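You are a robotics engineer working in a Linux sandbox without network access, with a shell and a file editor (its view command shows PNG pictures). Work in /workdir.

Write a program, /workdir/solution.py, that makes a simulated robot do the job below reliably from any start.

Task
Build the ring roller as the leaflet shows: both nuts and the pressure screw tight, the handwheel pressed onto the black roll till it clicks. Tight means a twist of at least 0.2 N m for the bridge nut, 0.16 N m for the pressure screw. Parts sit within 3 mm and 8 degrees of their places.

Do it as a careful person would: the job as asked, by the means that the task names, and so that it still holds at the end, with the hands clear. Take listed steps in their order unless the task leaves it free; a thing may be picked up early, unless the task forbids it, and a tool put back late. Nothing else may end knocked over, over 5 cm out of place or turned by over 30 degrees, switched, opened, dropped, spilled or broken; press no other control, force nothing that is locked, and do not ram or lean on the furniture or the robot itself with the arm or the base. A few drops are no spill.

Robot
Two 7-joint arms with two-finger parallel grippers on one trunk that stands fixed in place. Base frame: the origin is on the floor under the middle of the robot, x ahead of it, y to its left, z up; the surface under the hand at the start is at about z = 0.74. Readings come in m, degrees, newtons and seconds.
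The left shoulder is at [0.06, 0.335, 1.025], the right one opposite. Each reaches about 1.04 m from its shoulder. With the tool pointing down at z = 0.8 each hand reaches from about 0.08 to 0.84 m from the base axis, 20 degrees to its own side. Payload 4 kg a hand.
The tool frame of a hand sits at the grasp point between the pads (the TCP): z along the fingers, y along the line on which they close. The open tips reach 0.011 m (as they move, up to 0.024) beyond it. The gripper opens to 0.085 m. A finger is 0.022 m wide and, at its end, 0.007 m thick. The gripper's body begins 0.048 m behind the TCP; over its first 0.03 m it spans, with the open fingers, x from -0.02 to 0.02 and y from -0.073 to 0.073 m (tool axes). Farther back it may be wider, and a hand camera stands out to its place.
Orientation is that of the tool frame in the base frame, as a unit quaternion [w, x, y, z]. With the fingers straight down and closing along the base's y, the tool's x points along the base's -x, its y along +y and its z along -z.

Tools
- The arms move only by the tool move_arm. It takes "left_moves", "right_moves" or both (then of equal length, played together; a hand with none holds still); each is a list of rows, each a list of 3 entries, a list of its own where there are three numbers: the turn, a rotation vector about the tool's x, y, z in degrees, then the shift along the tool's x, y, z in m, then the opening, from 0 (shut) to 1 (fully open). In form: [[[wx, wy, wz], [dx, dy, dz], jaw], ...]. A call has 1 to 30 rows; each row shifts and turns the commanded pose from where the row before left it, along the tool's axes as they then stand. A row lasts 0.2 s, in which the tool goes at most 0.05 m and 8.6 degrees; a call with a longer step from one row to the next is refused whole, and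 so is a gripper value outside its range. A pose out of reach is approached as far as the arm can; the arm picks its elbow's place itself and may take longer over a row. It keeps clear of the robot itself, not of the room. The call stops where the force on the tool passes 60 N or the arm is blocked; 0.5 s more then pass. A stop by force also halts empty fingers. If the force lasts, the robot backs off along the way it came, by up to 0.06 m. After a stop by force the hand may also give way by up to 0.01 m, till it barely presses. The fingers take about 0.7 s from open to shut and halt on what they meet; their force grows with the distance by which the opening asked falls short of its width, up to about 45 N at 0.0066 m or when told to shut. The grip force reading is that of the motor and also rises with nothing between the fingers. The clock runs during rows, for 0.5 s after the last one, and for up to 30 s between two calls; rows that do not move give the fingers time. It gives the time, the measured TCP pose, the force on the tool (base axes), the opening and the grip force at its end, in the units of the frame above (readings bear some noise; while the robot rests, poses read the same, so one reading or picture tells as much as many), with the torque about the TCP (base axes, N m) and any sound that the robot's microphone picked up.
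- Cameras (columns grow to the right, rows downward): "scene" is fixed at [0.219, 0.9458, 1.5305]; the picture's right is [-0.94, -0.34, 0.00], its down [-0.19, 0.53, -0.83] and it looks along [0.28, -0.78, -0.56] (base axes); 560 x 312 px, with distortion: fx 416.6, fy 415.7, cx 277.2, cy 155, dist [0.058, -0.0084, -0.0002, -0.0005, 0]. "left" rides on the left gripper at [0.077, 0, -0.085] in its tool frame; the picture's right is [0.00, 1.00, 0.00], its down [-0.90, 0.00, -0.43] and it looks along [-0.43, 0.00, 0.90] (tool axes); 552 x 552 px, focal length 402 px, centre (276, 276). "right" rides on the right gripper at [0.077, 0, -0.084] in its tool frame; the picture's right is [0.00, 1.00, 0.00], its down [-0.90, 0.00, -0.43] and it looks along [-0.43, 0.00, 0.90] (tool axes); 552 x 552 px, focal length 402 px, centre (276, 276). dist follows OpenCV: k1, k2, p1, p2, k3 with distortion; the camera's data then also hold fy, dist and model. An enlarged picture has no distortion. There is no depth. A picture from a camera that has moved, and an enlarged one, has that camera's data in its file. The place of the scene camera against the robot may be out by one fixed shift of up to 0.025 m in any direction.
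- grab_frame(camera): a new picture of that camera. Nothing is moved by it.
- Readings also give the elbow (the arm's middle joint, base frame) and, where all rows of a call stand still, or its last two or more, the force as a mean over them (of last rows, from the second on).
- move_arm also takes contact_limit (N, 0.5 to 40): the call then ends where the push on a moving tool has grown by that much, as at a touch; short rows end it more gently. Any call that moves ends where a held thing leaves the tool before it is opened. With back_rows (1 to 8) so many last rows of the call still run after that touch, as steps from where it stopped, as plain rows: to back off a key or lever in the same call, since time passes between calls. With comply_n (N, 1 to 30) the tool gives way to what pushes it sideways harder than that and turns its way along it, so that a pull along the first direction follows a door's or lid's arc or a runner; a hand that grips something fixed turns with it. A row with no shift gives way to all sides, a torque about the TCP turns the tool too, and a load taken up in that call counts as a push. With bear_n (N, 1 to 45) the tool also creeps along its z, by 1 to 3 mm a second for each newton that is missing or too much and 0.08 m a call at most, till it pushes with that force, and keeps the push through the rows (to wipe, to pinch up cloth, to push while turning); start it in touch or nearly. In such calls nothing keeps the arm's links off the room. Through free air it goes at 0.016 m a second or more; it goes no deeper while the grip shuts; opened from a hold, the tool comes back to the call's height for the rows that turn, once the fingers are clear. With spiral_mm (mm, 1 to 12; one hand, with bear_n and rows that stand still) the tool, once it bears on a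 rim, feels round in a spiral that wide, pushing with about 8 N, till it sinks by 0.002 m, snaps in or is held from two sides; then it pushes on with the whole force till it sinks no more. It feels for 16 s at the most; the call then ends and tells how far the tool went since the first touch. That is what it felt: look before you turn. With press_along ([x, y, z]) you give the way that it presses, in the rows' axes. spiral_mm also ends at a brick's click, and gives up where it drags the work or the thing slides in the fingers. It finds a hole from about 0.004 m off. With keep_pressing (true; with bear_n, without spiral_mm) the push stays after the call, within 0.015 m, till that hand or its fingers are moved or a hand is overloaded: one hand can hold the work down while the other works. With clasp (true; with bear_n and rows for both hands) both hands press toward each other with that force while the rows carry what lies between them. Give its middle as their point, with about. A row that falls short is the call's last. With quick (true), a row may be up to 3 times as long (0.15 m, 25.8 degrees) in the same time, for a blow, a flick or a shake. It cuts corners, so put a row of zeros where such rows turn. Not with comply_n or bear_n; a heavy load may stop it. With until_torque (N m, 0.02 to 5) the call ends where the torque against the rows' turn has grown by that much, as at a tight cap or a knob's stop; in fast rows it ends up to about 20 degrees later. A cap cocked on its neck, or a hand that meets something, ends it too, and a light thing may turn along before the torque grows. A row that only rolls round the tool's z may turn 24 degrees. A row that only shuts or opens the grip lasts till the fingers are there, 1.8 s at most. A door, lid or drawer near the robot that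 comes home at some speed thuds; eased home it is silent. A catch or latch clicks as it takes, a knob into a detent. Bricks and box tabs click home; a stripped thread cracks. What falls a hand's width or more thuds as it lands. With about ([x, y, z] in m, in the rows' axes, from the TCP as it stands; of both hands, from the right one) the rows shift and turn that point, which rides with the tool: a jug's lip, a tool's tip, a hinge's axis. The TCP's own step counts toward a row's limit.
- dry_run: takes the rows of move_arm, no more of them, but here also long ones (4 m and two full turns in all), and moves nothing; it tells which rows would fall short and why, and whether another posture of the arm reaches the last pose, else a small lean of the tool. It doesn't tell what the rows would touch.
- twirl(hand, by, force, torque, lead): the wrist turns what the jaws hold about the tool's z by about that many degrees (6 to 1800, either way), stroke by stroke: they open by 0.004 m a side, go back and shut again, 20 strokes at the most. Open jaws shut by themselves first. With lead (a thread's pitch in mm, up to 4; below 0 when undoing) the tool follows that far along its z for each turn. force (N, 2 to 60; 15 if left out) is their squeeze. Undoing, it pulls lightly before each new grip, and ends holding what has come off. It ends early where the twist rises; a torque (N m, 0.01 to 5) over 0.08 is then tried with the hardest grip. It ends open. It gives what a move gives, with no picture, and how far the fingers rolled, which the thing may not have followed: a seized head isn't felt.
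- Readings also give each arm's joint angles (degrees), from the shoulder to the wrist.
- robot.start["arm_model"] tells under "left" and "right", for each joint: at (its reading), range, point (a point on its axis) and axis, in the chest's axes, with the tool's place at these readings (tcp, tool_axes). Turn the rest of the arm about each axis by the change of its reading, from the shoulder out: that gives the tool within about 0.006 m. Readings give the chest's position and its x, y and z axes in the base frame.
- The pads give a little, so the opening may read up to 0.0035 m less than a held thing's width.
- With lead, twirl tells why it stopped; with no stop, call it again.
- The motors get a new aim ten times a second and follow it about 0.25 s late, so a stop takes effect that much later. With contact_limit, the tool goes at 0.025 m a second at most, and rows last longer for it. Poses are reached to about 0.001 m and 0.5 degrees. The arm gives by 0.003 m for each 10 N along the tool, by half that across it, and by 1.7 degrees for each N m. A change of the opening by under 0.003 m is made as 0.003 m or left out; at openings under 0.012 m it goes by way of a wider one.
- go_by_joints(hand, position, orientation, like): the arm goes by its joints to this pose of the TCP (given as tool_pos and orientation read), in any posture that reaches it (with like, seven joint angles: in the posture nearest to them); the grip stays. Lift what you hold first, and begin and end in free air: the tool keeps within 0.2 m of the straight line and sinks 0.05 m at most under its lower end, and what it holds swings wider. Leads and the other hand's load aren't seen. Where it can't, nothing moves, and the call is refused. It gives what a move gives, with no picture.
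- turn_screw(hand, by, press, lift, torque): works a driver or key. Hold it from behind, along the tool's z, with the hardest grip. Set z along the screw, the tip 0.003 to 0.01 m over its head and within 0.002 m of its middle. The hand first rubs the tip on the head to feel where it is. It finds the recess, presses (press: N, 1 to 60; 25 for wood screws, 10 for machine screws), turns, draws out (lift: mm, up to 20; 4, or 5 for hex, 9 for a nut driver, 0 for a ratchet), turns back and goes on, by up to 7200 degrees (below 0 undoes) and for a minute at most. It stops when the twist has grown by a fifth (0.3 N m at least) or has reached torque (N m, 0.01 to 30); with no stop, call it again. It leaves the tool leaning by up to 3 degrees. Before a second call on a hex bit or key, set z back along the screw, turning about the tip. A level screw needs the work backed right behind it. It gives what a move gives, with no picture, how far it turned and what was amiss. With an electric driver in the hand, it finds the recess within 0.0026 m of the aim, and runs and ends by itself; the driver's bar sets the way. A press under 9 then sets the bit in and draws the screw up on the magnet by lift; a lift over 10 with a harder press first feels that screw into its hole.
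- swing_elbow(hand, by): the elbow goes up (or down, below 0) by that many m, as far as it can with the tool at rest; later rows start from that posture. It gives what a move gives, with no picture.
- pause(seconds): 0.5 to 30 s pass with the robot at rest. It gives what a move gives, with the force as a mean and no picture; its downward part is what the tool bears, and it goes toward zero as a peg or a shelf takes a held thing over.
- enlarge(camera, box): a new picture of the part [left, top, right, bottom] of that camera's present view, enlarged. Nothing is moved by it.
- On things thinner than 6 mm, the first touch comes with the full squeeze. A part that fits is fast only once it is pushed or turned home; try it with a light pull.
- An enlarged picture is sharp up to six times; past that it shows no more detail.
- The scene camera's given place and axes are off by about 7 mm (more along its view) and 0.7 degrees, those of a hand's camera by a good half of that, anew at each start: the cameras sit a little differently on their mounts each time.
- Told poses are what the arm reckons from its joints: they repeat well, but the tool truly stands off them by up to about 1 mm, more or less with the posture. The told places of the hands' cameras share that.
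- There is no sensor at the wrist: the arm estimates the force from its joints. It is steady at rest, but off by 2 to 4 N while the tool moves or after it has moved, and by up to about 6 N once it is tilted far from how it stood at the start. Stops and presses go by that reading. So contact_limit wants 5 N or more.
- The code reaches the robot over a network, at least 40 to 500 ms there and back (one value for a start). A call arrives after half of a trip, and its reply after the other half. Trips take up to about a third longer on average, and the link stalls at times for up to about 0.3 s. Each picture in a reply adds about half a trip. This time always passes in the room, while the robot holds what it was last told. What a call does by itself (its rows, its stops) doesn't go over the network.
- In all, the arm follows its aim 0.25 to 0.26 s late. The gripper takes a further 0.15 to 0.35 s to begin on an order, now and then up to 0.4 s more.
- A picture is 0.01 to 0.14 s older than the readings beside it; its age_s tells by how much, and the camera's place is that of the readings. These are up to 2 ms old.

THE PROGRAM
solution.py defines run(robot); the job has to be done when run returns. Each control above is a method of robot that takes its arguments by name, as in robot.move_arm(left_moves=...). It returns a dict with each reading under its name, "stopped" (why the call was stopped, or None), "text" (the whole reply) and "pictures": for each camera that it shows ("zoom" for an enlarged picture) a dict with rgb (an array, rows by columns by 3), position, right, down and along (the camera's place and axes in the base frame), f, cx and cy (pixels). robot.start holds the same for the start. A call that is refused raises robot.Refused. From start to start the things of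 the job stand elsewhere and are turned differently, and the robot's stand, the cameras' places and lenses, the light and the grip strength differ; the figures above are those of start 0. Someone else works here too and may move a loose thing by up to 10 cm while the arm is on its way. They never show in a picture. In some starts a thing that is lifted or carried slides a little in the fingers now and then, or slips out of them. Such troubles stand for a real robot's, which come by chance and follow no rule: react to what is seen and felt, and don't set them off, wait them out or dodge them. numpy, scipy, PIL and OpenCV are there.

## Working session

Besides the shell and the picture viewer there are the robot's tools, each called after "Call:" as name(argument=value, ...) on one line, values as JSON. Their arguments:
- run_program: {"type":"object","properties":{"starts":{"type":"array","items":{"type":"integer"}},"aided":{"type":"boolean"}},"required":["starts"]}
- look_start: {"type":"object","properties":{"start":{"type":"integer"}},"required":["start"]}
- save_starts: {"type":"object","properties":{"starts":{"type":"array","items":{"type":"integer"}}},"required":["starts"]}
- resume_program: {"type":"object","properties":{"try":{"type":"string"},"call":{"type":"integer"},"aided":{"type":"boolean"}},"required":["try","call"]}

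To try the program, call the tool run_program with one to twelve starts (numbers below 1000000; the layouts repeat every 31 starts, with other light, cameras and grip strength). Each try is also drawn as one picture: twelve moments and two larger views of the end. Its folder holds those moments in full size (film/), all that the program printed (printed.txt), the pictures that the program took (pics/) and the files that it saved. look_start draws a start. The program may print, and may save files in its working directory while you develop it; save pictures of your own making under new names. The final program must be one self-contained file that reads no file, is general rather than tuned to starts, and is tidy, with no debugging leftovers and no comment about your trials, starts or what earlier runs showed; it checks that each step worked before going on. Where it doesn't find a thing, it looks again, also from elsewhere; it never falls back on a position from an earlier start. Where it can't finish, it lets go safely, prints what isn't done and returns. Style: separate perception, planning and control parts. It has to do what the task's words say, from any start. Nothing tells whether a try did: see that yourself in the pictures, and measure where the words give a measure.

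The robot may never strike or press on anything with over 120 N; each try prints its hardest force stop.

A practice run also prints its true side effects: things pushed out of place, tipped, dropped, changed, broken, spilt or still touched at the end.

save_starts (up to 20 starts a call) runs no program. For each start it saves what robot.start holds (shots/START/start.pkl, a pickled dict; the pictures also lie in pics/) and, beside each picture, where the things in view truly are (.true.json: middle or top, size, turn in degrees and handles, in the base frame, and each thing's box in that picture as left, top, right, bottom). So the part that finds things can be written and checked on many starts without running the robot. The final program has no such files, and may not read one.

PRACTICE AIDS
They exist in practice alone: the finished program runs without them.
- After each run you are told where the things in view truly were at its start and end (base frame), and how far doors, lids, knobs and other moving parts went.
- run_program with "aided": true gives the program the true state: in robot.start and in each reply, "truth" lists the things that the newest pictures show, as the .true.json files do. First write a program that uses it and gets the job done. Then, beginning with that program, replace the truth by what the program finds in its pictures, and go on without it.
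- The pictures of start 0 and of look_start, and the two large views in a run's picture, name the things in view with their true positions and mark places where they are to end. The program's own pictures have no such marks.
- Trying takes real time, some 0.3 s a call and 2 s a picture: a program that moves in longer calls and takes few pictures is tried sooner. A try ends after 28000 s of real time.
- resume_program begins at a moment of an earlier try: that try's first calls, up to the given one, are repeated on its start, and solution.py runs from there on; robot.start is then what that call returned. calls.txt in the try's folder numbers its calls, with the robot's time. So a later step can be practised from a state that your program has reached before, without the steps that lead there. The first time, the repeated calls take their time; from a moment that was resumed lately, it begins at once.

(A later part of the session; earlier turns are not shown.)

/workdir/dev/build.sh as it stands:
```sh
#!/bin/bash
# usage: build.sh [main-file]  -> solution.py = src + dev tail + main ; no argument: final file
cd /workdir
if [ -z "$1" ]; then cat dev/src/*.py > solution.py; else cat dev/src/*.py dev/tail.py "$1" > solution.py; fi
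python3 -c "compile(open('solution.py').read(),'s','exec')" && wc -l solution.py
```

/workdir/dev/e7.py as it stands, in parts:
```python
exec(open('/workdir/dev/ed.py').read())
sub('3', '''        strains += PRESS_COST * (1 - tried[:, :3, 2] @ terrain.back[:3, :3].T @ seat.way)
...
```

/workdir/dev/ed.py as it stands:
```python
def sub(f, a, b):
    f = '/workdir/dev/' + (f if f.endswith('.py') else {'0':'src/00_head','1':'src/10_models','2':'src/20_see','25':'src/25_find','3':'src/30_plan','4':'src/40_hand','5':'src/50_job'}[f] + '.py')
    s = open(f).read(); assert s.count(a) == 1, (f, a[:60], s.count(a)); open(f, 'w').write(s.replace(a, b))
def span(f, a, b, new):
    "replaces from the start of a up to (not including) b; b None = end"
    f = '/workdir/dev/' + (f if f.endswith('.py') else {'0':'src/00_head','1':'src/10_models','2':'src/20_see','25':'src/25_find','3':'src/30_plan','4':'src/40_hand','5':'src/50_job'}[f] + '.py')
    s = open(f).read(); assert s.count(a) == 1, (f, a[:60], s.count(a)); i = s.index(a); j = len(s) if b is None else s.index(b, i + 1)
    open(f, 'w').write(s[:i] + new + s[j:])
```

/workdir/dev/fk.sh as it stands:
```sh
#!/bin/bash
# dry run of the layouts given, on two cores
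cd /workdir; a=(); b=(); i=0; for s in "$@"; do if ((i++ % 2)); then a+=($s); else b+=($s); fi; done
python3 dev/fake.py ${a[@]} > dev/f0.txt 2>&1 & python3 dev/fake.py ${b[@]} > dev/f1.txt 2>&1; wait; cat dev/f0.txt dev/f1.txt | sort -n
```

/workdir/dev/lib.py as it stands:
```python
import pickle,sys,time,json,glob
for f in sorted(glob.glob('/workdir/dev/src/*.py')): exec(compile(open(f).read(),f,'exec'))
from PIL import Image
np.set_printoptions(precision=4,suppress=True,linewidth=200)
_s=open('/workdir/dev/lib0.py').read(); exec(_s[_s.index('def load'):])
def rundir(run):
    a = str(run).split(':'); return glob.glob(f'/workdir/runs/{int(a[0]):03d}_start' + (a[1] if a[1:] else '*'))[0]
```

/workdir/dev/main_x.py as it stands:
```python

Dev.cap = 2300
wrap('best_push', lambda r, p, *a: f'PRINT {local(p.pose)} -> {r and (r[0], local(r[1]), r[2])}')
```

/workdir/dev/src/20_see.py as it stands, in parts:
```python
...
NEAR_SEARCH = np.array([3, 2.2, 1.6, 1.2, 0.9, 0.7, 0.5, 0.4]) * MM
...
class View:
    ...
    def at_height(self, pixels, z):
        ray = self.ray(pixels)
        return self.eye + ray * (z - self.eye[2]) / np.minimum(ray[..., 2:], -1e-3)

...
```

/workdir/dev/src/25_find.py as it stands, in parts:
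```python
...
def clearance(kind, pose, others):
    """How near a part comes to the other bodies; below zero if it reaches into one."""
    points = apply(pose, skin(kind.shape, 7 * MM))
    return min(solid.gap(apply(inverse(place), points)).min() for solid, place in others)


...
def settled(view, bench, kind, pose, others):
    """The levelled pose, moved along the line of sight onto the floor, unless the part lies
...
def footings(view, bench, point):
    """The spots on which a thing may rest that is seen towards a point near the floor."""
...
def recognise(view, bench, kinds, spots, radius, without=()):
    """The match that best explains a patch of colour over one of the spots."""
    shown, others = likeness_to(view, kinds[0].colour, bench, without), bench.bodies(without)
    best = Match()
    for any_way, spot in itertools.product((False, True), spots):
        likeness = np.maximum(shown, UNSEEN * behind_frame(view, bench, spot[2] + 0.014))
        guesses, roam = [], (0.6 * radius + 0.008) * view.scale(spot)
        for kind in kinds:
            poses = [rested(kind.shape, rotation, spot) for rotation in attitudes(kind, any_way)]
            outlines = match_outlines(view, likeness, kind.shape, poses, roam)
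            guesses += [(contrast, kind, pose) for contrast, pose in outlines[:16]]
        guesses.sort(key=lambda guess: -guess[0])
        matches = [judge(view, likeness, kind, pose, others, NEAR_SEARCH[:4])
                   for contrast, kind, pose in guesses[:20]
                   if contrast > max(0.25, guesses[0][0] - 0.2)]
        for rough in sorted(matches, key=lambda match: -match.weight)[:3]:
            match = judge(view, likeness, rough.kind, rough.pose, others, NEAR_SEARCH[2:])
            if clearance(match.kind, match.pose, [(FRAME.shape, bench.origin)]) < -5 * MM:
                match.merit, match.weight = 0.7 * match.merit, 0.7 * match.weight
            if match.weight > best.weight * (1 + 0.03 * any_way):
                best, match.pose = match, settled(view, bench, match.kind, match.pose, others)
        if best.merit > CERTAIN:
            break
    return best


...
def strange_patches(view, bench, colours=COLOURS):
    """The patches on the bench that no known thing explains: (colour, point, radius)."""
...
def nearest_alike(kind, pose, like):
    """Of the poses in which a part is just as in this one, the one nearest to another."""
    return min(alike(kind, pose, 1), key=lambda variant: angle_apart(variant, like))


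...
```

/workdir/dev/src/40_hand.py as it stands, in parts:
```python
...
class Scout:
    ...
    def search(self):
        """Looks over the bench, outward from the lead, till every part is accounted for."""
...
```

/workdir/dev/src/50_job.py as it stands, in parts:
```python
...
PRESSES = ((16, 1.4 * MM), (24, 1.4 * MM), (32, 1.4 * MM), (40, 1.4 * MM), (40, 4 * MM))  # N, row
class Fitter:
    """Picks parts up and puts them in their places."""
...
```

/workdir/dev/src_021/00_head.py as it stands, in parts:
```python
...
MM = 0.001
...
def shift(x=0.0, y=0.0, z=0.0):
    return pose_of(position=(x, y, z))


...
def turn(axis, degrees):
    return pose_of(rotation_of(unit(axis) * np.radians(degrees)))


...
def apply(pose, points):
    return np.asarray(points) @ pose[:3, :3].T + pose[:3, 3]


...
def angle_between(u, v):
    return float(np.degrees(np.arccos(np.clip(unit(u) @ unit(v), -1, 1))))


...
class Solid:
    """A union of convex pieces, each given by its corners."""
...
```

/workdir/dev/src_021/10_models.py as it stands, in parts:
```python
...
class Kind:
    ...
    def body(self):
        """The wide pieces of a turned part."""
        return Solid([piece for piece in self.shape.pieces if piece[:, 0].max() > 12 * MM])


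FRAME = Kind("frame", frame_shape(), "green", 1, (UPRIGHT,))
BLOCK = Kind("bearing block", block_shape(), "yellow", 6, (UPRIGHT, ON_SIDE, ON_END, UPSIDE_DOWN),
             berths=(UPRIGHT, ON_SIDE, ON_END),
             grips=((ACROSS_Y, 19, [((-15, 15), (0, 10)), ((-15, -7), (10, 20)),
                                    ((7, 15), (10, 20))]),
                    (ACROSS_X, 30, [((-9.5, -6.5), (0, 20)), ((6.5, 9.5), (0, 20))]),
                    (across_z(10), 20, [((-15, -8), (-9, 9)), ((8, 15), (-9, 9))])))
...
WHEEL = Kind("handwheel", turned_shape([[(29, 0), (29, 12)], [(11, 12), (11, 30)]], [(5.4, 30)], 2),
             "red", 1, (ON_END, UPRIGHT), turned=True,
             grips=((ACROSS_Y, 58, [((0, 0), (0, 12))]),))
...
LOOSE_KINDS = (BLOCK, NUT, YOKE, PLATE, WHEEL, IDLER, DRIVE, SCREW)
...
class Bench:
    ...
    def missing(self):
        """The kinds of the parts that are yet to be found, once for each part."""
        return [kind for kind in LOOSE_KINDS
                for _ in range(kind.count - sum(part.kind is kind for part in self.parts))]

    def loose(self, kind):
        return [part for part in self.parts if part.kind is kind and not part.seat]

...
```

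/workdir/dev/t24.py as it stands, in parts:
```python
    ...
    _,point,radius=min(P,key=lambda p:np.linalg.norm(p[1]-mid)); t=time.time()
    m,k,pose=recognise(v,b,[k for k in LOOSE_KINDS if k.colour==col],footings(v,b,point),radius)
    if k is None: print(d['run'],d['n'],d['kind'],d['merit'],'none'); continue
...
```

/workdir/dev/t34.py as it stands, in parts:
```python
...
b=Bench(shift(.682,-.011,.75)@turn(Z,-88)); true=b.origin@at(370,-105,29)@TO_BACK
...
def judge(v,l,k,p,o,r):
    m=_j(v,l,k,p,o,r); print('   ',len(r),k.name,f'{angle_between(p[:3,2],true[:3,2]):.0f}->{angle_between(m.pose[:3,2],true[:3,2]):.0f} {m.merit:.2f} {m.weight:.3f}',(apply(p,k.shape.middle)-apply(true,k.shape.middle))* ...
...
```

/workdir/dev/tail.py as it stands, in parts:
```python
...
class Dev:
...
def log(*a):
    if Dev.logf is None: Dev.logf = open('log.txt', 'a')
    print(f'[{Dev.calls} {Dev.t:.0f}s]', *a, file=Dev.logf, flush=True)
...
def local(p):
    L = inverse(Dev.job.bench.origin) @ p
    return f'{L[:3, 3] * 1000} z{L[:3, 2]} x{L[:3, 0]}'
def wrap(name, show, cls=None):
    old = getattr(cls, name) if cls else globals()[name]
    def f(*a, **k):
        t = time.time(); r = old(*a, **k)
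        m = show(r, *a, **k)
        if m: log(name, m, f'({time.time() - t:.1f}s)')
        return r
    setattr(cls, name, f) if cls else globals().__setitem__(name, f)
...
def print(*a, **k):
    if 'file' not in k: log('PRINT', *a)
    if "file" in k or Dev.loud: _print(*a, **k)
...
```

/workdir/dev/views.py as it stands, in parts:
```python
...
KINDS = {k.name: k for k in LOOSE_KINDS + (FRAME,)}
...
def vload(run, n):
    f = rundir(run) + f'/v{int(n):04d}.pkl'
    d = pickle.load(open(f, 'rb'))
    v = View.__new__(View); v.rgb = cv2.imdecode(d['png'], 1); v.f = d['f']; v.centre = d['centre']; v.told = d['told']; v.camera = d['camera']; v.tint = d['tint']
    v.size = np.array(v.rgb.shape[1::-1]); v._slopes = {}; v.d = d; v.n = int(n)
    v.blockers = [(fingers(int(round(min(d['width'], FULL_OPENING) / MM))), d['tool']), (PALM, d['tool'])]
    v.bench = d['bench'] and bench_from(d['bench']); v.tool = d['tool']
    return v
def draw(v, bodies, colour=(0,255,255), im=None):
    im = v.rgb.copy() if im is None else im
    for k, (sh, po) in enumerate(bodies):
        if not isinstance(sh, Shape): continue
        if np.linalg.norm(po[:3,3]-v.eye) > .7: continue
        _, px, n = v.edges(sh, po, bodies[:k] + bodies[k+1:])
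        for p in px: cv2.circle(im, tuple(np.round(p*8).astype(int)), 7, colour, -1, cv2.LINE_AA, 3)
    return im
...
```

View /workdir/dev/m1.png

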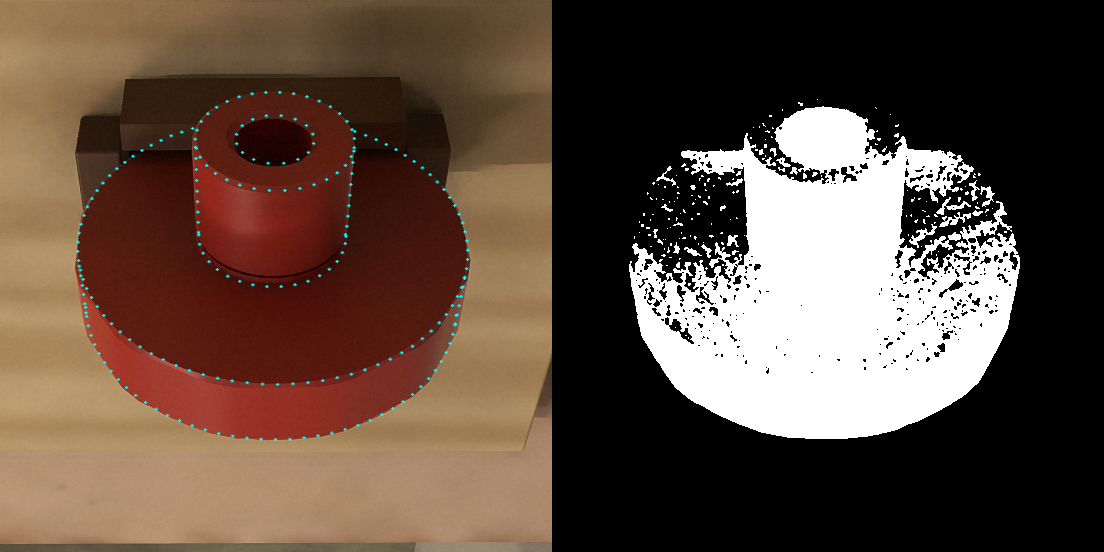

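```bash
cd /workdir && python3 - <<'E'
exec(open('/workdir/dev/ed.py').read())
sub('1','''        return Solid([piece for piece in self.shape.pieces if piece[:, 0].max() > 12 * MM])
''','''        return Solid([piece for piece in self.shape.pieces if piece[:, 0].max() > 12 * MM])

    @functools.cached_property
    def turned_over(self):
        """The motion that turns a part over within the outline of its widest piece."""
        radii = np.hypot(*self.shape.corners.T[:2])
        heights = self.shape.corners[radii > 0.95 * radii.max(), 2]
        return shift(z=heights.min() + heights.max()) @ turn(Y, 180)
''')
sub('25','''        for rough in sorted(matches, key=lambda match: -match.weight)[:3]:
            match = judge(view, likeness, rough.kind, rough.pose, others, NEAR_SEARCH[2:])
''','''        matches.sort(key=lambda match: -match.weight)
        finalists = [(match.kind, match.pose) for match in matches[:3]]
        for kind, pose in finalists + [(kind, pose @ kind.turned_over) for kind, pose in finalists]:
            match = judge(view, likeness, kind, pose, others, NEAR_SEARCH[2:])
''')
sub('25','if clearance(match.kind, match.pose,','if clearance(kind, match.pose,')
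sub('25','settled(view, bench, match.kind, match.pose, others)','settled(view, bench, kind, match.pose, others)')
sub('t24.py','m,k,pose=recognise(v,b,[k for k in LOOSE_KINDS if k.colour==col],footings(v,b,point),radius)','M=recognise(v,b,[k for k in LOOSE_KINDS if k.colour==col],footings(v,b,point),radius); m,k,pose=M.merit,M.kind,M.pose')
E
cat > dev/t36.py <<'E'
# recognise anew on every stored close-up of runs >= 18 that had a truth match: t36.py part nparts
__name__='x'; exec(open('/workdir/dev/views.py').read())
import re
np.set_printoptions(precision=1)
k0,kn=map(int,sys.argv[1:3]); cases=[]
for f in sorted(glob.glob('/workdir/runs/0[12][0-9]_*/log.txt')):
    r,s=re.search(r'(\d+)_start(\d+)',f).groups()
    if int(r)<18: continue
    T=open(f).read(); seen=set(re.findall(r'locate v(\d+)',T))
    for m in re.finditer(r'recognise v(\d+) ([\d.]+) ([a-z ]+?) \[([^]]*)\].*truth ([a-z ]+) d\[([^]]*)\] tilt (\d+)/(\d+)',T):
        if m[1] not in seen and float(m[2])>.35: cases.append((f'{r}:{s}',)+m.groups())
        seen.add(m[1])
n_old=n_new=0
for run,n,merit,name,p,tname,d,t0,t1 in cases[k0::kn]:
    v=vload(run,n); b=v.bench; col=KINDS[name].colour; mid=v.at_height(v.size/2,b.origin[2,3]+.012)
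    P=strange_patches(v,b,[col])
    if not P: continue
    _,point,radius=min(P,key=lambda p:np.linalg.norm(p[1]-mid))
    M=recognise(v,b,[k for k in LOOSE_KINDS if k.colour==col and (k in b.missing() or b.loose(k))],footings(v,b,point),radius)
    ok0=name.split()[-1] in tname and np.linalg.norm(np.array(d.split(),float))<7 and abs(int(t0)-int(t1))<17
    ok=False; txt='none'
    if M.kind:
        T=v.d['truth']; T=[t for t in (T['things'] if isinstance(T,dict) else T) if 'centre' in t]; c=apply(M.pose,M.kind.shape.middle); tr=min(T,key=lambda t:np.linalg.norm(c-t['centre']))
        e=(c-tr['centre'])*1000; tl=angle_between(M.pose[:3,2],Z); ok=M.kind.name.split()[-1] in tr['name'] and np.linalg.norm(e)<7 and abs(tl-tr.get('tilt',0))<17
        txt=f"{M.kind.name} {M.merit:.2f} {tr['name']} {e} tilt {tl:.0f}/{tr.get('tilt')}"
    n_old+=not ok0; n_new+=not ok
    if not(ok and ok0): print(run,n,'OLD',ok0,name,merit,' '.join(d.split()),t0,t1,'| NEW',ok,txt,flush=True)
print(len(cases[k0::kn]),'bad old',n_old,'new',n_new)
E
export OMP_NUM_THREADS=1 OPENBLAS_NUM_THREADS=1; python3 dev/t34.py | head -6;  time (python3 dev/t36.py 0 2 & python3 dev/t36.py 1 2; wait)
```

```text
58 handwheel 0.55 0.295 0.8100220541213505
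  flipped 0.57 0.259
  locate from flipped 0.5506982026862102 0.8133753528322226
358 handwheel 0.55 0.289 0.6305873691759104
  flipped 0.54 0.243
  locate from flipped 0.5499750891656372 0.6639771201636764
018:51 50 OLD False bearing block 0.84 -0.04 0.05 0.06 180 0 | NEW True bearing block 0.77 bearing block [-0.1  0.   0.1] tilt 0/0
018:55 52 OLD False bearing block 0.87 1.44 -0.04 0.3 180 0 | NEW True bearing block 0.85 bearing block [ 1.4 -0.   0.3] tilt 0/0
019:43 112 OLD False bearing block 0.36 -9.2 -24.07 0.58 76 0 | NEW True bearing block 0.48 bearing block [-0.9  0.9  4.3] tilt 90/90
020:46 186 OLD False bearing block 0.62 1.89 4.81 0.93 174 157 | NEW False bearing block 0.62 bearing block [1.9 4.8 0.9] tilt 174/157
020:36 49 OLD False bridge plate 0.74 2.25 -3.47 -0.39 180 0 | NEW True bridge plate 0.64 bridge plate [ 0.  -0.3 -0.4] tilt 0/0
020:36 360 OLD False handwheel 0.79 -0.21 -0.69 0.44 135 45 | NEW False handwheel 0.80 handwheel [-0.2 -0.7  0.4] tilt 135/45
020:49 50 OLD True bridge plate 0.77 -1.19 0.26 -0.5 0 0 | NEW False bridge plate 0.67 bridge plate [-2.   3.6  3.1] tilt 161/0
020:60 34 OLD False bridge plate 0.72 -0.49 -3.62 -0.41 180 0 | NEW True bridge plate 0.72 bridge plate [-0.5  2.1 -0.4] tilt 0/0
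020:50 236 OLD False bridge nut 0.37 -7.43 2.18 -37.76 156 0 | NEW True bridge nut 0.30 bridge nut [1.2 0.9 3.7] tilt 0/0
020:72 33 OLD False bearing block 0.84 0.23 1.73 0.16 180 0 | NEW True bearing block 0.83 bearing block [0.2 1.8 0.2] tilt 0/0
020:72 87 OLD False bearing block 0.83 0.4 -0.45 0.16 180 0 | NEW True bearing block 0.79 bearing block [ 0.4 -0.5  0.2] tilt 0/0
020:53 245 OLD False bridge nut 0.44 3.12 2.34 -39.93 78 0 | NEW True bridge nut 0.25 bridge nut [-0.6  1.3  4.1] tilt 0/0
020:60 389 OLD False handwheel 0.79 0.49 -0.47 -0.33 134 46 | NEW False handwheel 0.79 handwheel [ 0.5 -0.5 -0.3] tilt 134/46
020:87 360 OLD False handwheel 0.80 0.26 -0.91 -0.12 134 46 | NEW False handwheel 0.80 handwheel [ 0.3 -1.  -0. ] tilt 134/46
313 bad old 6 new 2
020:74 128 OLD False bearing block 0.63 0.63 0.86 -0.15 152 36 | NEW True bearing block 0.61 bearing block [1.  1.8 6.1] tilt 23/36
312 bad old 8 new 3
real	6m26.456s
user	11m56.641s
sys	0m11.071s
```

```bash
cd /workdir && cat > dev/t37.py <<'E'
__name__='x'; exec(open('/workdir/dev/views.py').read())
np.set_printoptions(precision=1)
v=vload(sys.argv[1],sys.argv[2]); b=v.bench; col=sys.argv[3]; mid=v.at_height(v.size/2,b.origin[2,3]+.012)
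_,point,radius=min(strange_patches(v,b,[col]),key=lambda p:np.linalg.norm(p[1]-mid))
_j=judge; A=[]
def judge(v,l,k,p,o,r):
    m=_j(v,l,k,p,o,r); A.append(m)
    if m.merit>.3: print('   ',len(r),k.name,f'{angle_between(p[:3,2],Z):.0f}->{angle_between(m.pose[:3,2],Z):.0f} {m.merit:.2f} {m.weight:.3f}')
    return m
M=recognise(v,b,[k for k in LOOSE_KINDS if k.colour==col],footings(v,b,point),radius)
U=max((m for m in A if m.pose[2,2]*M.pose[2,2]<0),key=lambda m:m.weight)
Image.fromarray(np.hstack([draw(v,[(m.kind.shape,m.pose)]) for m in (M,U)])).save('/workdir/dev/m1.png')
E
python3 dev/t37.py 20:49 50 red
```

```text
    4 bridge plate 0->16 0.51 0.244
    4 bridge plate 180->176 0.49 0.195
    4 bridge plate 90->92 0.35 0.135
    6 bridge plate 16->18 0.55 0.248
    6 bridge plate 176->176 0.49 0.195
    6 bridge plate 92->92 0.36 0.132
    6 bridge plate 164->161 0.67 0.272
    6 bridge plate 4->4 0.40 0.178
    4 bridge plate 135->136 0.40 0.141
    4 bridge plate 43->44 0.32 0.117
    4 bridge plate 158->166 0.43 0.173
    4 bridge plate 89->92 0.42 0.151
    4 bridge plate 135->134 0.38 0.134
    6 bridge plate 166->167 0.44 0.178
    6 bridge plate 92->92 0.39 0.140
    6 bridge plate 136->136 0.40 0.143
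    6 bridge plate 14->15 0.40 0.182
    6 bridge plate 88->88 0.31 0.114
    6 bridge plate 44->44 0.32 0.111
```

View /workdir/dev/m1.png

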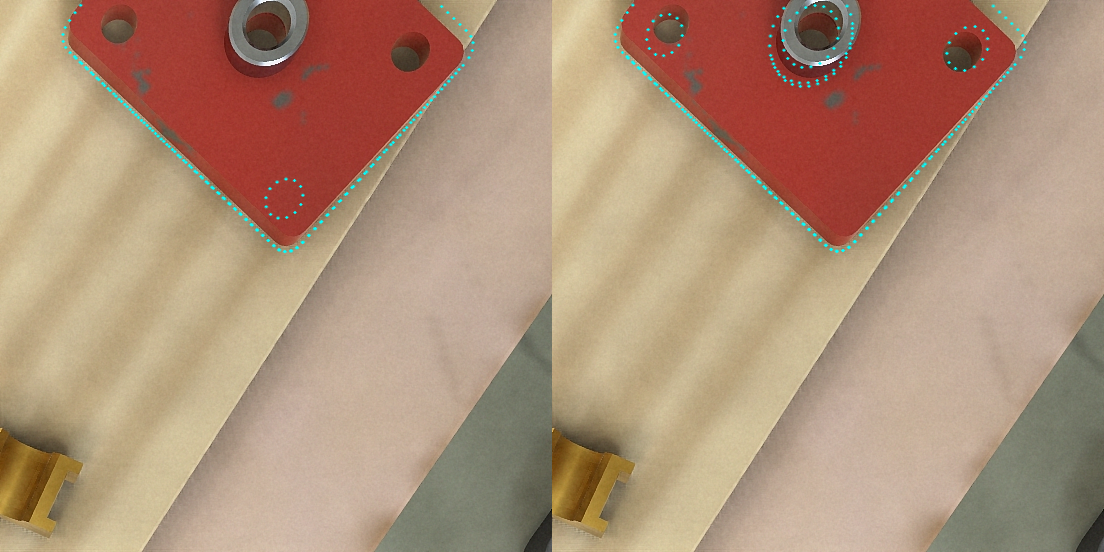

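```bash
cd /workdir && cat > dev/main_wheel.py <<'E'

Dev.cap = 2300; Dev.pressed = False
wrap('best_push', lambda r, p, *a: f'PRINT {local(p.pose)} -> {r and (r[0], local(r[1]), r[2])}')
FLIP, WEAK = (112, 116), (113, 117, 120)
_locate = locate
def locate(v, b, p):
    if p.kind is WHEEL and Dev.number in FLIP and not Dev.pressed:
        m, pose = _locate(v, b, p)
        if pose[:3, 2] @ b.origin[:3, 1] > 0: pose = nearest_alike(WHEEL, pose @ WHEEL.turned_over, p.pose)
        log('PRINT injected flip'); return m, pose
    return _locate(v, b, p)
_press = Fitter.press_home
def press(s, hand, seat):
    global PRESSES
    keep = PRESSES
    if Dev.number in WEAK and not Dev.pressed: PRESSES = ((5, 1.4 * MM),); log('PRINT injected weak press')
    Dev.pressed = True
    try: return _press(s, hand, seat)
    finally: PRESSES = keep
Fitter.press_home = press
E
dev/build.sh dev/main_x.py; dev/fk.sh 0 6 | cut -c1-100; dev/build.sh dev/main_wheel.py
```

```text
2482 solution.py
0 OK 456s cpu 25 blR2 blR3 blR3 blR5 roR1 roR1 blL7 blL40> blR14 roR0 yoR1 plR3 nuR1 nuL2 scR21>@10/
6 OK 479s cpu 25 blR3 blR5 blL6 blR8 roR2 roR2 blL14 blL10 roR1 yoR1 plR3 nuL7 nuR42> nuL11 scR21>@2
2499 solution.py
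```

Call:
run_program(starts=[112,113,114,115,116,117,118,119,120,121,122,110], aided=true)

```text
start 112: the program ran to its end; ended at 1242 s after 314 calls; force stops 0; side effects: none; picture: runs/022_start112/film.png
truly, at the start (base frame, m): bearing block middle [0.557, 0.015, 0.76], turned 176.0 degrees; bearing block middle [0.463, 0.151, 0.76], turned 149.0 degrees; bearing block middle [0.328, 0.431, 0.76], turned -20.0 degrees; bearing block middle [0.615, 0.253, 0.76], turned -67.0 degrees; bearing block middle [0.572, 0.281, 0.76], turned -95.0 degrees; bearing block middle [0.544, 0.225, 0.76], turned 59.0 degrees; idler roll middle [0.507, -0.199, 0.774], turned -95.0 degrees; idler roll middle [0.501, -0.279, 0.774], turned -95.0 degrees; drive roll middle [0.485, -0.358, 0.774], turned -95.0 degrees; pressure yoke middle [0.312, 0.087, 0.764], turned -81.0 degrees; bridge plate middle [0.329, 0.282, 0.758], turned 118.0 degrees; bridge nut middle [0.387, 0.361, 0.761], turned 106.0 degrees; bridge nut middle [0.525, 0.353, 0.761], turned -24.0 degrees; pressure screw middle [0.54, -0.13, 0.762], turned 93.0 degrees; handwheel middle [0.346, -0.362, 0.779], turned -95.0 degrees; roller frame middle [0.464, 0.0, 0.813], turned -95.0 degrees
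truly, at the end (base frame, m): bearing block middle [0.439, 0.047, 0.786], turned -95.0 degrees; bearing block middle [0.499, 0.042, 0.786], turned -95.0 degrees; bearing block middle [0.435, 0.003, 0.812], turned -95.0 degrees; bearing block middle [0.492, -0.046, 0.786], turned -95.0 degrees; bearing block middle [0.496, -0.002, 0.812], turned -95.0 degrees; bearing block middle [0.431, -0.041, 0.786], turned -95.0 degrees; idler roll middle [0.469, 0.045, 0.791], turned -95.0 degrees; idler roll middle [0.461, -0.043, 0.791], turned -95.0 degrees; pressure yoke middle [0.464, 0.001, 0.836], turned -95.0 degrees; bridge plate middle [0.464, 0.0, 0.862], turned 85.0 degrees; bridge nut middle [0.433, -0.017, 0.873], turned -52.0 degrees; bridge nut middle [0.497, 0.018, 0.873], turned 116.0 degrees; pressure screw middle [0.464, 0.0, 0.88], turned 160.0 degrees; handwheel middle [0.407, 0.005, 0.817], turned -95.0 degrees; screw stand middle [0.354, -0.186, 0.763], turned -95.0 degrees

start 113: the program ran to its end; ended at 1113 s after 318 calls; force stops 0; side effects: none; picture: runs/022_start113/film.png
truly, at the start (base frame, m): bearing block middle [0.393, -0.446, 0.76], turned 146.0 degrees; bearing block middle [0.499, -0.219, 0.75], turned 128.0 degrees; bearing block middle [0.662, -0.137, 0.76], turned 78.0 degrees; bearing block middle [0.757, -0.436, 0.76], turned 28.0 degrees; bearing block middle [0.69, -0.373, 0.76], turned -155.0 degrees; bearing block middle [0.713, -0.297, 0.76], turned -76.0 degrees; idler roll middle [0.399, -0.681, 0.774], turned -137.0 degrees; idler roll middle [0.341, -0.736, 0.774], turned -137.0 degrees; drive roll middle [0.276, -0.784, 0.774], turned -137.0 degrees; pressure yoke middle [0.476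, -0.303, 0.764], turned -11.0 degrees; bridge plate middle [0.625, -0.253, 0.758], turned 146.0 degrees; bridge nut middle [0.854, -0.337, 0.761], turned 84.0 degrees; bridge nut middle [0.772, -0.244, 0.761], turned 156.0 degrees; roller frame middle [0.5, -0.504, 0.813], turned -137.0 degrees; screw stand middle [0.293, -0.568, 0.763], turned -137.0 degrees; roller kitting board middle [0.483, -0.485, 0.758], turned -137.0 degrees
truly, at the end (base frame, m): bearing block middle [0.48, -0.481, 0.812], turned 43.0 degrees; bearing block middle [0.512, -0.451, 0.786], turned -137.0 degrees; bearing block middle [0.521, -0.526, 0.812], turned 43.0 degrees; idler roll middle [0.468, -0.535, 0.791], turned -137.0 degrees; idler roll middle [0.533, -0.474, 0.791], turned -137.0 degrees; drive roll middle [0.494, -0.498, 0.817], turned -138.0 degrees; pressure yoke middle [0.5, -0.504, 0.836], turned -137.0 degrees; bridge plate middle [0.5, -0.503, 0.862], turned 43.0 degrees; bridge nut middle [0.465, -0.495, 0.873], turned -15.0 degrees; bridge nut middle [0.535, -0.512, 0.873], turned 122.0 degrees; pressure screw middle [0.5, -0.503, 0.88], turned 75.0 degrees; handwheel middle [0.461, -0.461, 0.817], turned -138.0 degrees

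start 114: the program ran to its end; ended at 1154 s after 306 calls; force stops 0; side effects: none; picture: runs/022_start114/film.png
truly, at the start (base frame, m): bearing block middle [0.456, -0.153, 0.76], turned -177.0 degrees; bearing block middle [0.556, 0.109, 0.76], turned 172.0 degrees; bearing block middle [0.691, 0.119, 0.76], turned 40.0 degrees; bearing block middle [0.622, 0.141, 0.76], turned -66.0 degrees; bearing block middle [0.773, 0.177, 0.756], turned -8.0 degrees; bearing block middle [0.657, 0.187, 0.76], turned -96.0 degrees; idler roll middle [0.641, -0.298, 0.774], turned -96.0 degrees; idler roll middle [0.633, -0.377, 0.774], turned -96.0 degrees; drive roll middle [0.616, -0.456, 0.774], turned -96.0 degrees; pressure yoke middle [0.704, -0.178, 0.764], turned 125.0 degrees; bridge plate middle [0.541, 0.172, 0.758], turned -96.0 degrees; bridge nut middle [0.654, 0.32, 0.761], turned -91.0 degrees; bridge nut middle [0.585, 0.315, 0.761], turned -100.0 degrees; pressure screw middle [0.431, -0.247, 0.762], turned -10.0 degrees; handwheel middle [0.477, -0.458, 0.779], turned -96.0 degrees; screw stand middle [0.487, -0.282, 0.763], turned -96.0 degrees
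truly, at the end (base frame, m): bearing block middle [0.626, -0.144, 0.786], turned 84.0 degrees; bearing block middle [0.635, -0.057, 0.786], turned -96.0 degrees; bearing block middle [0.631, -0.1, 0.812], turned -96.0 degrees; bearing block middle [0.575, -0.051, 0.786], turned 84.0 degrees; bearing block middle [0.57, -0.094, 0.812], turned -96.0 degrees; bearing block middle [0.566, -0.138, 0.786], turned -96.0 degrees; idler roll middle [0.605, -0.054, 0.791], turned -96.0 degrees; idler roll middle [0.596, -0.142, 0.791], turned -96.0 degrees; drive roll middle [0.592, -0.096, 0.817], turned -96.0 degrees; pressure yoke middle [0.601, -0.097, 0.836], turned 84.0 degrees; bridge plate middle [0.601, -0.097, 0.862], turned -96.0 degrees; bridge nut middle [0.568, -0.114, 0.873], turned 73.0 degrees; bridge nut middle [0.632, -0.08, 0.873], turned 160.0 degrees; pressure screw middle [0.601, -0.097, 0.88], turned 109.0 degrees; handwheel middle [0.542, -0.091, 0.817], turned -96.0 degrees; screw stand middle [0.487, -0.282, 0.763], turned -96.0 degrees

start 115: the program ran to its end; ended at 1182 s after 318 calls; force stops 0; side effects: none; picture: runs/022_start115/film.png
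truly, at the start (base frame, m): bearing block middle [0.483, -0.082, 0.76], turned 2.0 degrees; bearing block middle [0.723, 0.11, 0.76], turned 45.0 degrees; bearing block middle [0.487, 0.165, 0.76], turned -91.0 degrees; bearing block middle [0.397, 0.16, 0.75], turned -74.0 degrees; bearing block middle [0.543, 0.221, 0.76], turned -173.0 degrees; bearing block middle [0.413, 0.227, 0.76], turned -96.0 degrees; idler roll middle [0.66, -0.271, 0.774], turned -90.0 degrees; idler roll middle [0.661, -0.351, 0.774], turned -90.0 degrees; drive roll middle [0.653, -0.431, 0.774], turned -90.0 degrees; pressure yoke middle [0.411, -0.112, 0.76], turned -27.0 degrees; bridge plate middle [0.577, 0.149, 0.758], turned 118.0 degrees; bridge nut middle [0.571, 0.277, 0.761], turned -25.0 degrees; bridge nut middle [0.497, 0.297, 0.761], turned 164.0 degrees; pressure screw middle [0.522, -0.227, 0.762], turned 96.0 degrees; handwheel middle [0.514, -0.448, 0.779], turned -90.0 degrees; screw stand middle [0.505, -0.272, 0.763], turned -89.0 degrees
truly, at the end (base frame, m): bearing block middle [0.569, -0.121, 0.786], turned 91.0 degrees; bearing block middle [0.63, -0.12, 0.786], turned 91.0 degrees; bearing block middle [0.629, -0.032, 0.786], turned -90.0 degrees; bearing block middle [0.568, -0.076, 0.812], turned 91.0 degrees; bearing block middle [0.568, -0.032, 0.786], turned -90.0 degrees; bearing block middle [0.629, -0.076, 0.812], turned 90.0 degrees; idler roll middle [0.598, -0.032, 0.791], turned -90.0 degrees; pressure yoke middle [0.6, -0.076, 0.836], turned 91.0 degrees; bridge plate middle [0.599, -0.076, 0.862], turned 90.0 degrees; bridge nut middle [0.629, -0.056, 0.873], turned -38.0 degrees; bridge nut middle [0.569, -0.096, 0.873], turned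 -51.0 degrees; handwheel middle [0.541, -0.076, 0.817], turned -90.0 degrees; screw stand middle [0.505, -0.272, 0.763], turned -89.0 degrees

start 116: the program ran to its end; ended at 1124 s after 309 calls; force stops 0; side effects: none; picture: runs/022_start116/film.png
truly, at the start (base frame, m): bearing block middle [0.476, -0.368, 0.76], turned -112.0 degrees; bearing block middle [0.439, -0.327, 0.76], turned -100.0 degrees; bearing block middle [0.681, -0.427, 0.76], turned -133.0 degrees; bearing block middle [0.64, -0.389, 0.76], turned -133.0 degrees; bearing block middle [0.741, -0.429, 0.76], turned 2.0 degrees; bearing block middle [0.591, -0.335, 0.76], turned 132.0 degrees; idler roll middle [0.374, -0.719, 0.774], turned -133.0 degrees; idler roll middle [0.32, -0.777, 0.774], turned -133.0 degrees; drive roll middle [0.258, -0.829, 0.774], turned -133.0 degrees; pressure yoke middle [0.387, -0.4, 0.764], turned -172.0 degrees; bridge plate middle [0.513, -0.235, 0.758], turned 162.0 degrees; bridge nut middle [0.686, -0.136, 0.751], turned -133.0 degrees; bridge nut middle [0.778, -0.353, 0.761], turned -120.0 degrees; pressure screw middle [0.169, -0.857, 0.758], turned -78.0 degrees; handwheel middle [0.146, -0.746, 0.779], turned -133.0 degrees; screw stand middle [0.261, -0.612, 0.763], turned -133.0 degrees
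truly, at the end (base frame, m): bearing block middle [0.487, -0.557, 0.812], turned -133.0 degrees; bearing block middle [0.444, -0.515, 0.812], turned 47.0 degrees; bearing block middle [0.473, -0.483, 0.786], turned -133.0 degrees; bearing block middle [0.517, -0.524, 0.786], turned -133.0 degrees; idler roll middle [0.495, -0.503, 0.791], turned -133.0 degrees; drive roll middle [0.459, -0.53, 0.817], turned -133.0 degrees; pressure yoke middle [0.465, -0.536, 0.836], turned -133.0 degrees; bridge plate middle [0.466, -0.536, 0.862], turned 47.0 degrees; bridge nut middle [0.429, -0.53, 0.873], turned 129.0 degrees; bridge nut middle [0.501, -0.542, 0.873], turned -157.0 degrees; pressure screw middle [0.466, -0.536, 0.88], turned 20.0 degrees; handwheel middle [0.423, -0.496, 0.817], turned -133.0 degrees

start 117: the program ran to its end; ended at 1233 s after 323 calls; force stops 0; side effects: none; picture: runs/022_start117/film.png
truly, at the start (base frame, m): bearing block middle [0.595, -0.008, 0.76], turned -17.0 degrees; bearing block middle [0.806, -0.239, 0.76], turned 51.0 degrees; bearing block middle [0.537, 0.162, 0.749], turned 60.0 degrees; bearing block middle [0.793, 0.114, 0.76], turned 165.0 degrees; bearing block middle [0.593, 0.295, 0.76], turned 89.0 degrees; bearing block middle [0.873, 0.129, 0.76], turned -102.0 degrees; idler roll middle [0.755, -0.351, 0.774], turned -96.0 degrees; idler roll middle [0.746, -0.43, 0.774], turned -96.0 degrees; drive roll middle [0.729, -0.509, 0.774], turned -96.0 degrees; pressure yoke middle [0.59, -0.109, 0.764], turned -41.0 degrees; bridge plate middle [0.641, 0.081, 0.758], turned -93.0 degrees; bridge nut middle [0.67, 0.161, 0.761], turned -64.0 degrees; bridge nut middle [0.765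, 0.21, 0.761], turned -36.0 degrees; pressure screw middle [0.59, -0.571, 0.758], turned -24.0 degrees; handwheel middle [0.589, -0.509, 0.779], turned -96.0 degrees; screw stand middle [0.601, -0.334, 0.763], turned -96.0 degrees
truly, at the end (base frame, m): bearing block middle [0.751, -0.109, 0.786], turned 84.0 degrees; bearing block middle [0.687, -0.147, 0.812], turned -96.0 degrees; bearing block middle [0.691, -0.103, 0.786], turned 84.0 degrees; bearing block middle [0.682, -0.191, 0.786], turned 84.0 degrees; idler roll middle [0.712, -0.194, 0.791], turned -96.0 degrees; idler roll middle [0.72, -0.106, 0.791], turned -96.0 degrees; drive roll middle [0.708, -0.15, 0.817], turned -96.0 degrees; pressure yoke middle [0.716, -0.15, 0.836], turned -96.0 degrees; bridge plate middle [0.717, -0.15, 0.862], turned -96.0 degrees; bridge nut middle [0.748, -0.133, 0.873], turned -145.0 degrees; bridge nut middle [0.684, -0.167, 0.873], turned 15.0 degrees; pressure screw middle [0.717, -0.15, 0.88], turned 136.0 degrees; handwheel middle [0.659, -0.144, 0.817], turned -96.0 degrees; screw stand middle [0.601, -0.334, 0.763], turned -96.0 degrees

start 118: the program ran to its end; ended at 1051 s after 288 calls; force stops 0; side effects: none; picture: runs/022_start118/film.png
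truly, at the start (base frame, m): bearing block middle [0.53, -0.233, 0.76], turned -25.0 degrees; bearing block middle [0.465, -0.4, 0.76], turned -26.0 degrees; bearing block middle [0.642, -0.194, 0.76], turned -99.0 degrees; bearing block middle [0.739, -0.277, 0.76], turned -86.0 degrees; bearing block middle [0.818, -0.279, 0.76], turned -130.0 degrees; bearing block middle [0.823, -0.334, 0.76], turned -24.0 degrees; idler roll middle [0.488, -0.635, 0.774], turned -130.0 degrees; idler roll middle [0.437, -0.696, 0.774], turned -130.0 degrees; drive roll middle [0.379, -0.752, 0.774], turned -130.0 degrees; pressure yoke middle [0.65, -0.537, 0.764], turned 133.0 degrees; bridge plate middle [0.671, -0.036, 0.758], turned 120.0 degrees; bridge nut middle [0.82, -0.083, 0.751], turned -119.0 degrees; bridge nut middle [0.748, -0.137, 0.761], turned 95.0 degrees; pressure screw middle [0.222, -0.594, 0.762], turned -8.0 degrees; handwheel middle [0.262, -0.675, 0.779], turned -130.0 degrees; roller frame middle [0.568, -0.447, 0.813], turned -130.0 degrees
truly, at the end (base frame, m): bearing block middle [0.563, -0.5, 0.786], turned -130.0 degrees; bearing block middle [0.545, -0.428, 0.812], turned 50.0 degrees; bearing block middle [0.619, -0.432, 0.786], turned -130.0 degrees; bearing block middle [0.573, -0.394, 0.786], turned -130.0 degrees; bearing block middle [0.591, -0.466, 0.812], turned -130.0 degrees; bearing block middle [0.517, -0.461, 0.786], turned 50.0 degrees; idler roll middle [0.597, -0.413, 0.791], turned -130.0 degrees; idler roll middle [0.54, -0.481, 0.791], turned -130.0 degrees; drive roll middle [0.562, -0.442, 0.817], turned -130.0 degrees; pressure yoke middle [0.568, -0.447, 0.836], turned 50.0 degrees; bridge plate middle [0.567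, -0.447, 0.862], turned 50.0 degrees; bridge nut middle [0.532, -0.443, 0.873], turned 97.0 degrees; bridge nut middle [0.604, -0.451, 0.873], turned -24.0 degrees; pressure screw middle [0.567, -0.447, 0.88], turned 95.0 degrees; handwheel middle [0.523, -0.409, 0.817], turned -130.0 degrees; roller frame middle [0.568, -0.447, 0.813], turned -130.0 degrees

start 119: the program ran to its end; ended at 1199 s after 326 calls; force stops 0; side effects: none; picture: runs/022_start119/film.png
truly, at the start (base frame, m): bearing block middle [0.784, 0.251, 0.76], turned -153.0 degrees; bearing block middle [0.525, 0.117, 0.76], turned 146.0 degrees; bearing block middle [0.805, 0.314, 0.754], turned -134.0 degrees; bearing block middle [0.686, 0.361, 0.76], turned -23.0 degrees; bearing block middle [0.48, 0.352, 0.76], turned -170.0 degrees; bearing block middle [0.785, 0.358, 0.76], turned -1.0 degrees; idler roll middle [0.742, -0.131, 0.774], turned -86.0 degrees; idler roll middle [0.747, -0.21, 0.774], turned -86.0 degrees; drive roll middle [0.743, -0.291, 0.774], turned -86.0 degrees; pressure yoke middle [0.464, 0.247, 0.76], turned 58.0 degrees; bridge plate middle [0.455, 0.441, 0.757], turned 121.0 degrees; bridge nut middle [0.564, 0.455, 0.761], turned -32.0 degrees; bridge nut middle [0.762, 0.437, 0.761], turned 16.0 degrees; pressure screw middle [0.547, -0.337, 0.762], turned 171.0 degrees; handwheel middle [0.605, -0.315, 0.779], turned -86.0 degrees; screw stand middle [0.587, -0.14, 0.763], turned -86.0 degrees
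truly, at the end (base frame, m): bearing block middle [0.7, 0.063, 0.812], turned 94.0 degrees; bearing block middle [0.697, 0.106, 0.786], turned 94.0 degrees; bearing block middle [0.636, 0.103, 0.786], turned -86.0 degrees; idler roll middle [0.666, 0.104, 0.791], turned -86.0 degrees; drive roll middle [0.661, 0.061, 0.817], turned -86.0 degrees; pressure yoke middle [0.67, 0.061, 0.836], turned 93.0 degrees; bridge plate middle [0.67, 0.061, 0.862], turned -86.0 degrees; bridge nut middle [0.698, 0.083, 0.873], turned -53.0 degrees; bridge nut middle [0.641, 0.039, 0.873], turned -17.0 degrees; pressure screw middle [0.67, 0.061, 0.88], turned 97.0 degrees; handwheel middle [0.611, 0.057, 0.817], turned -86.0 degrees; screw stand middle [0.587, -0.14, 0.763], turned -86.0 degrees

start 120: the program ran to its end; ended at 1352 s after 357 calls; force stops 0; side effects: none; picture: runs/022_start120/film.png
truly, at the start (base frame, m): bearing block middle [0.287, -0.083, 0.749], turned -125.0 degrees; bearing block middle [0.564, -0.006, 0.76], turned 20.0 degrees; bearing block middle [0.646, 0.105, 0.76], turned 83.0 degrees; bearing block middle [0.315, 0.195, 0.749], turned -56.0 degrees; bearing block middle [0.589, 0.141, 0.76], turned 14.0 degrees; bearing block middle [0.518, 0.165, 0.76], turned -5.0 degrees; idler roll middle [0.532, -0.333, 0.774], turned -96.0 degrees; idler roll middle [0.524, -0.413, 0.774], turned -96.0 degrees; drive roll middle [0.508, -0.491, 0.774], turned -96.0 degrees; pressure yoke middle [0.325, -0.23, 0.764], turned 114.0 degrees; bridge plate middle [0.407, 0.103, 0.758], turned -96.0 degrees; bridge nut middle [0.417, 0.27, 0.761], turned 84.0 degrees; bridge nut middle [0.54, 0.256, 0.761], turned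 -122.0 degrees; pressure screw middle [0.451, -0.555, 0.761], turned -110.0 degrees; handwheel middle [0.368, -0.493, 0.779], turned -96.0 degrees; screw stand middle [0.378, -0.317, 0.763], turned -96.0 degrees
truly, at the end (base frame, m): bearing block middle [0.528, -0.092, 0.786], turned 84.0 degrees; bearing block middle [0.458, -0.173, 0.786], turned 84.0 degrees; bearing block middle [0.468, -0.085, 0.786], turned 84.0 degrees; idler roll middle [0.489, -0.176, 0.791], turned -96.0 degrees; idler roll middle [0.497, -0.089, 0.791], turned -96.0 degrees; drive roll middle [0.485, -0.132, 0.817], turned -97.0 degrees; pressure yoke middle [0.493, -0.132, 0.836], turned 84.0 degrees; bridge plate middle [0.494, -0.133, 0.862], turned -96.0 degrees; bridge nut middle [0.525, -0.116, 0.873], turned -69.0 degrees; bridge nut middle [0.461, -0.149, 0.873], turned 64.0 degrees; pressure screw middle [0.494, -0.133, 0.88], turned -92.0 degrees; handwheel middle [0.435, -0.126, 0.817], turned -97.0 degrees; screw stand middle [0.378, -0.317, 0.763], turned -96.0 degrees; green work t-shirt middle [0.706, 0.416, 0.784], its own corners (two of the hem, then the upper outer ends) [[0.8, 0.415, 0.743], [0.694, 0.399, 0.742], [0.799, 0.536, 0.752], [0.768, 0.35, 0.741]], the middle of its top edge [0.6, 0.459, 0.745], 12% lying open

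start 121: the program ran to its end; ended at 1213 s after 344 calls; force stops 0; side effects: none; picture: runs/022_start121/film.png
truly, at the start (base frame, m): bearing block middle [0.582, -0.666, 0.76], turned 24.0 degrees; bearing block middle [0.434, -0.446, 0.76], turned -115.0 degrees; bearing block middle [0.692, -0.455, 0.76], turned -32.0 degrees; bearing block middle [0.576, -0.229, 0.749], turned 61.0 degrees; bearing block middle [0.721, -0.489, 0.76], turned -139.0 degrees; bearing block middle [0.652, -0.43, 0.76], turned -47.0 degrees; idler roll middle [0.338, -0.786, 0.774], turned -139.0 degrees; idler roll middle [0.277, -0.838, 0.774], turned -139.0 degrees; pressure yoke middle [0.255, -0.556, 0.764], turned 75.0 degrees; bridge plate middle [0.565, -0.361, 0.758], turned 161.0 degrees; bridge nut middle [0.803, -0.462, 0.761], turned -68.0 degrees; bridge nut middle [0.658, -0.255, 0.761], turned -162.0 degrees; pressure screw middle [0.001, -0.749, 0.757], turned 146.0 degrees; handwheel middle [0.108, -0.788, 0.779], turned -139.0 degrees; roller frame middle [0.447, -0.613, 0.813], turned -139.0 degrees; roller kitting board middle [0.431, -0.594, 0.758], turned -139.0 degrees
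truly, at the end (base frame, m): bearing block middle [0.433, -0.666, 0.786], turned -139.0 degrees; bearing block middle [0.467, -0.637, 0.812], turned -139.0 degrees; bearing block middle [0.461, -0.562, 0.786], turned 40.0 degrees; bearing block middle [0.5, -0.608, 0.786], turned 41.0 degrees; idler roll middle [0.413, -0.643, 0.791], turned -140.0 degrees; idler roll middle [0.481, -0.585, 0.791], turned -140.0 degrees; drive roll middle [0.442, -0.608, 0.817], turned -139.0 degrees; pressure yoke middle [0.448, -0.614, 0.836], turned 41.0 degrees; bridge plate middle [0.447, -0.614, 0.862], turned 40.0 degrees; bridge nut middle [0.412, -0.604, 0.873], turned -162.0 degrees; bridge nut middle [0.482, -0.623, 0.873], turned -156.0 degrees; pressure screw middle [0.447, -0.614, 0.88], turned -59.0 degrees; handwheel middle [0.409, -0.57, 0.817], turned -139.0 degrees

start 122: the program ran to its end; ended at 1133 s after 306 calls; force stops 0; side effects: none; picture: runs/022_start122/film.png
truly, at the start (base frame, m): bearing block middle [0.709, 0.071, 0.76], turned -29.0 degrees; bearing block middle [0.722, -0.148, 0.76], turned 83.0 degrees; bearing block middle [0.446, 0.271, 0.76], turned -97.0 degrees; bearing block middle [0.64, 0.175, 0.76], turned 137.0 degrees; bearing block middle [0.745, 0.196, 0.76], turned 173.0 degrees; bearing block middle [0.668, 0.222, 0.76], turned -153.0 degrees; idler roll middle [0.703, -0.26, 0.774], turned -87.0 degrees; idler roll middle [0.708, -0.34, 0.774], turned -87.0 degrees; drive roll middle [0.704, -0.42, 0.774], turned -87.0 degrees; pressure yoke middle [0.482, 0.042, 0.764], turned -74.0 degrees; bridge plate middle [0.55, 0.21, 0.758], turned 53.0 degrees; bridge nut middle [0.674, 0.311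, 0.761], turned -166.0 degrees; bridge nut middle [0.574, 0.338, 0.761], turned 28.0 degrees; pressure screw middle [0.493, -0.421, 0.762], turned -95.0 degrees; handwheel middle [0.566, -0.444, 0.779], turned -87.0 degrees; roller frame middle [0.632, -0.068, 0.813], turned -87.0 degrees
truly, at the end (base frame, m): bearing block middle [0.6, -0.026, 0.786], turned -87.0 degrees; idler roll middle [0.631, -0.024, 0.791], turned -87.0 degrees; bridge plate middle [0.633, -0.069, 0.862], turned 94.0 degrees; bridge nut middle [0.661, -0.046, 0.873], turned -164.0 degrees; bridge nut middle [0.604, -0.09, 0.873], turned 56.0 degrees; handwheel middle [0.575, -0.071, 0.817], turned -87.0 degrees; screw stand middle [0.549, -0.268, 0.763], turned -87.0 degrees

start 110: the program ran to its end; ended at 1470 s after 406 calls; force stops 0; side effects: none; picture: runs/022_start110/film.png
truly, at the start (base frame, m): bearing block middle [0.666, 0.136, 0.76], turned 125.0 degrees; bearing block middle [0.466, 0.155, 0.749], turned -112.0 degrees; bearing block middle [0.501, 0.203, 0.76], turned -133.0 degrees; bearing block middle [0.67, 0.232, 0.76], turned -52.0 degrees; bearing block middle [0.802, 0.225, 0.76], turned 157.0 degrees; bearing block middle [0.699, 0.279, 0.76], turned -88.0 degrees; idler roll middle [0.746, -0.205, 0.774], turned -88.0 degrees; idler roll middle [0.749, -0.285, 0.774], turned -88.0 degrees; drive roll middle [0.742, -0.365, 0.774], turned -88.0 degrees; pressure yoke middle [0.491, 0.046, 0.76], turned 58.0 degrees; bridge plate middle [0.586, 0.248, 0.758], turned -88.0 degrees; bridge nut middle [0.84, 0.329, 0.751], turned -50.0 degrees; bridge nut middle [0.752, 0.345, 0.761], turned 19.0 degrees; pressure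 screw middle [0.673, -0.458, 0.756], turned 23.0 degrees; handwheel middle [0.604, -0.385, 0.779], turned -88.0 degrees; screw stand middle [0.591, -0.209, 0.763], turned -88.0 degrees
truly, at the end (base frame, m): bearing block middle [0.65, -0.012, 0.812], turned 92.0 degrees; bearing block middle [0.65, 0.032, 0.786], turned 92.0 degrees; idler roll middle [0.68, 0.034, 0.791], turned -88.0 degrees; drive roll middle [0.671, -0.011, 0.817], turned -88.0 degrees; pressure yoke middle [0.681, -0.011, 0.836], turned -88.0 degrees; bridge plate middle [0.681, -0.011, 0.862], turned -88.0 degrees; bridge nut middle [0.651, -0.032, 0.873], turned -85.0 degrees; bridge nut middle [0.71, 0.01, 0.873], turned 4.0 degrees; pressure screw middle [0.681, -0.011, 0.88], turned 46.0 degrees; handwheel middle [0.621, -0.012, 0.817], turned -89.0 degrees; screw stand middle [0.592, -0.209, 0.763], turned -88.0 degrees
```

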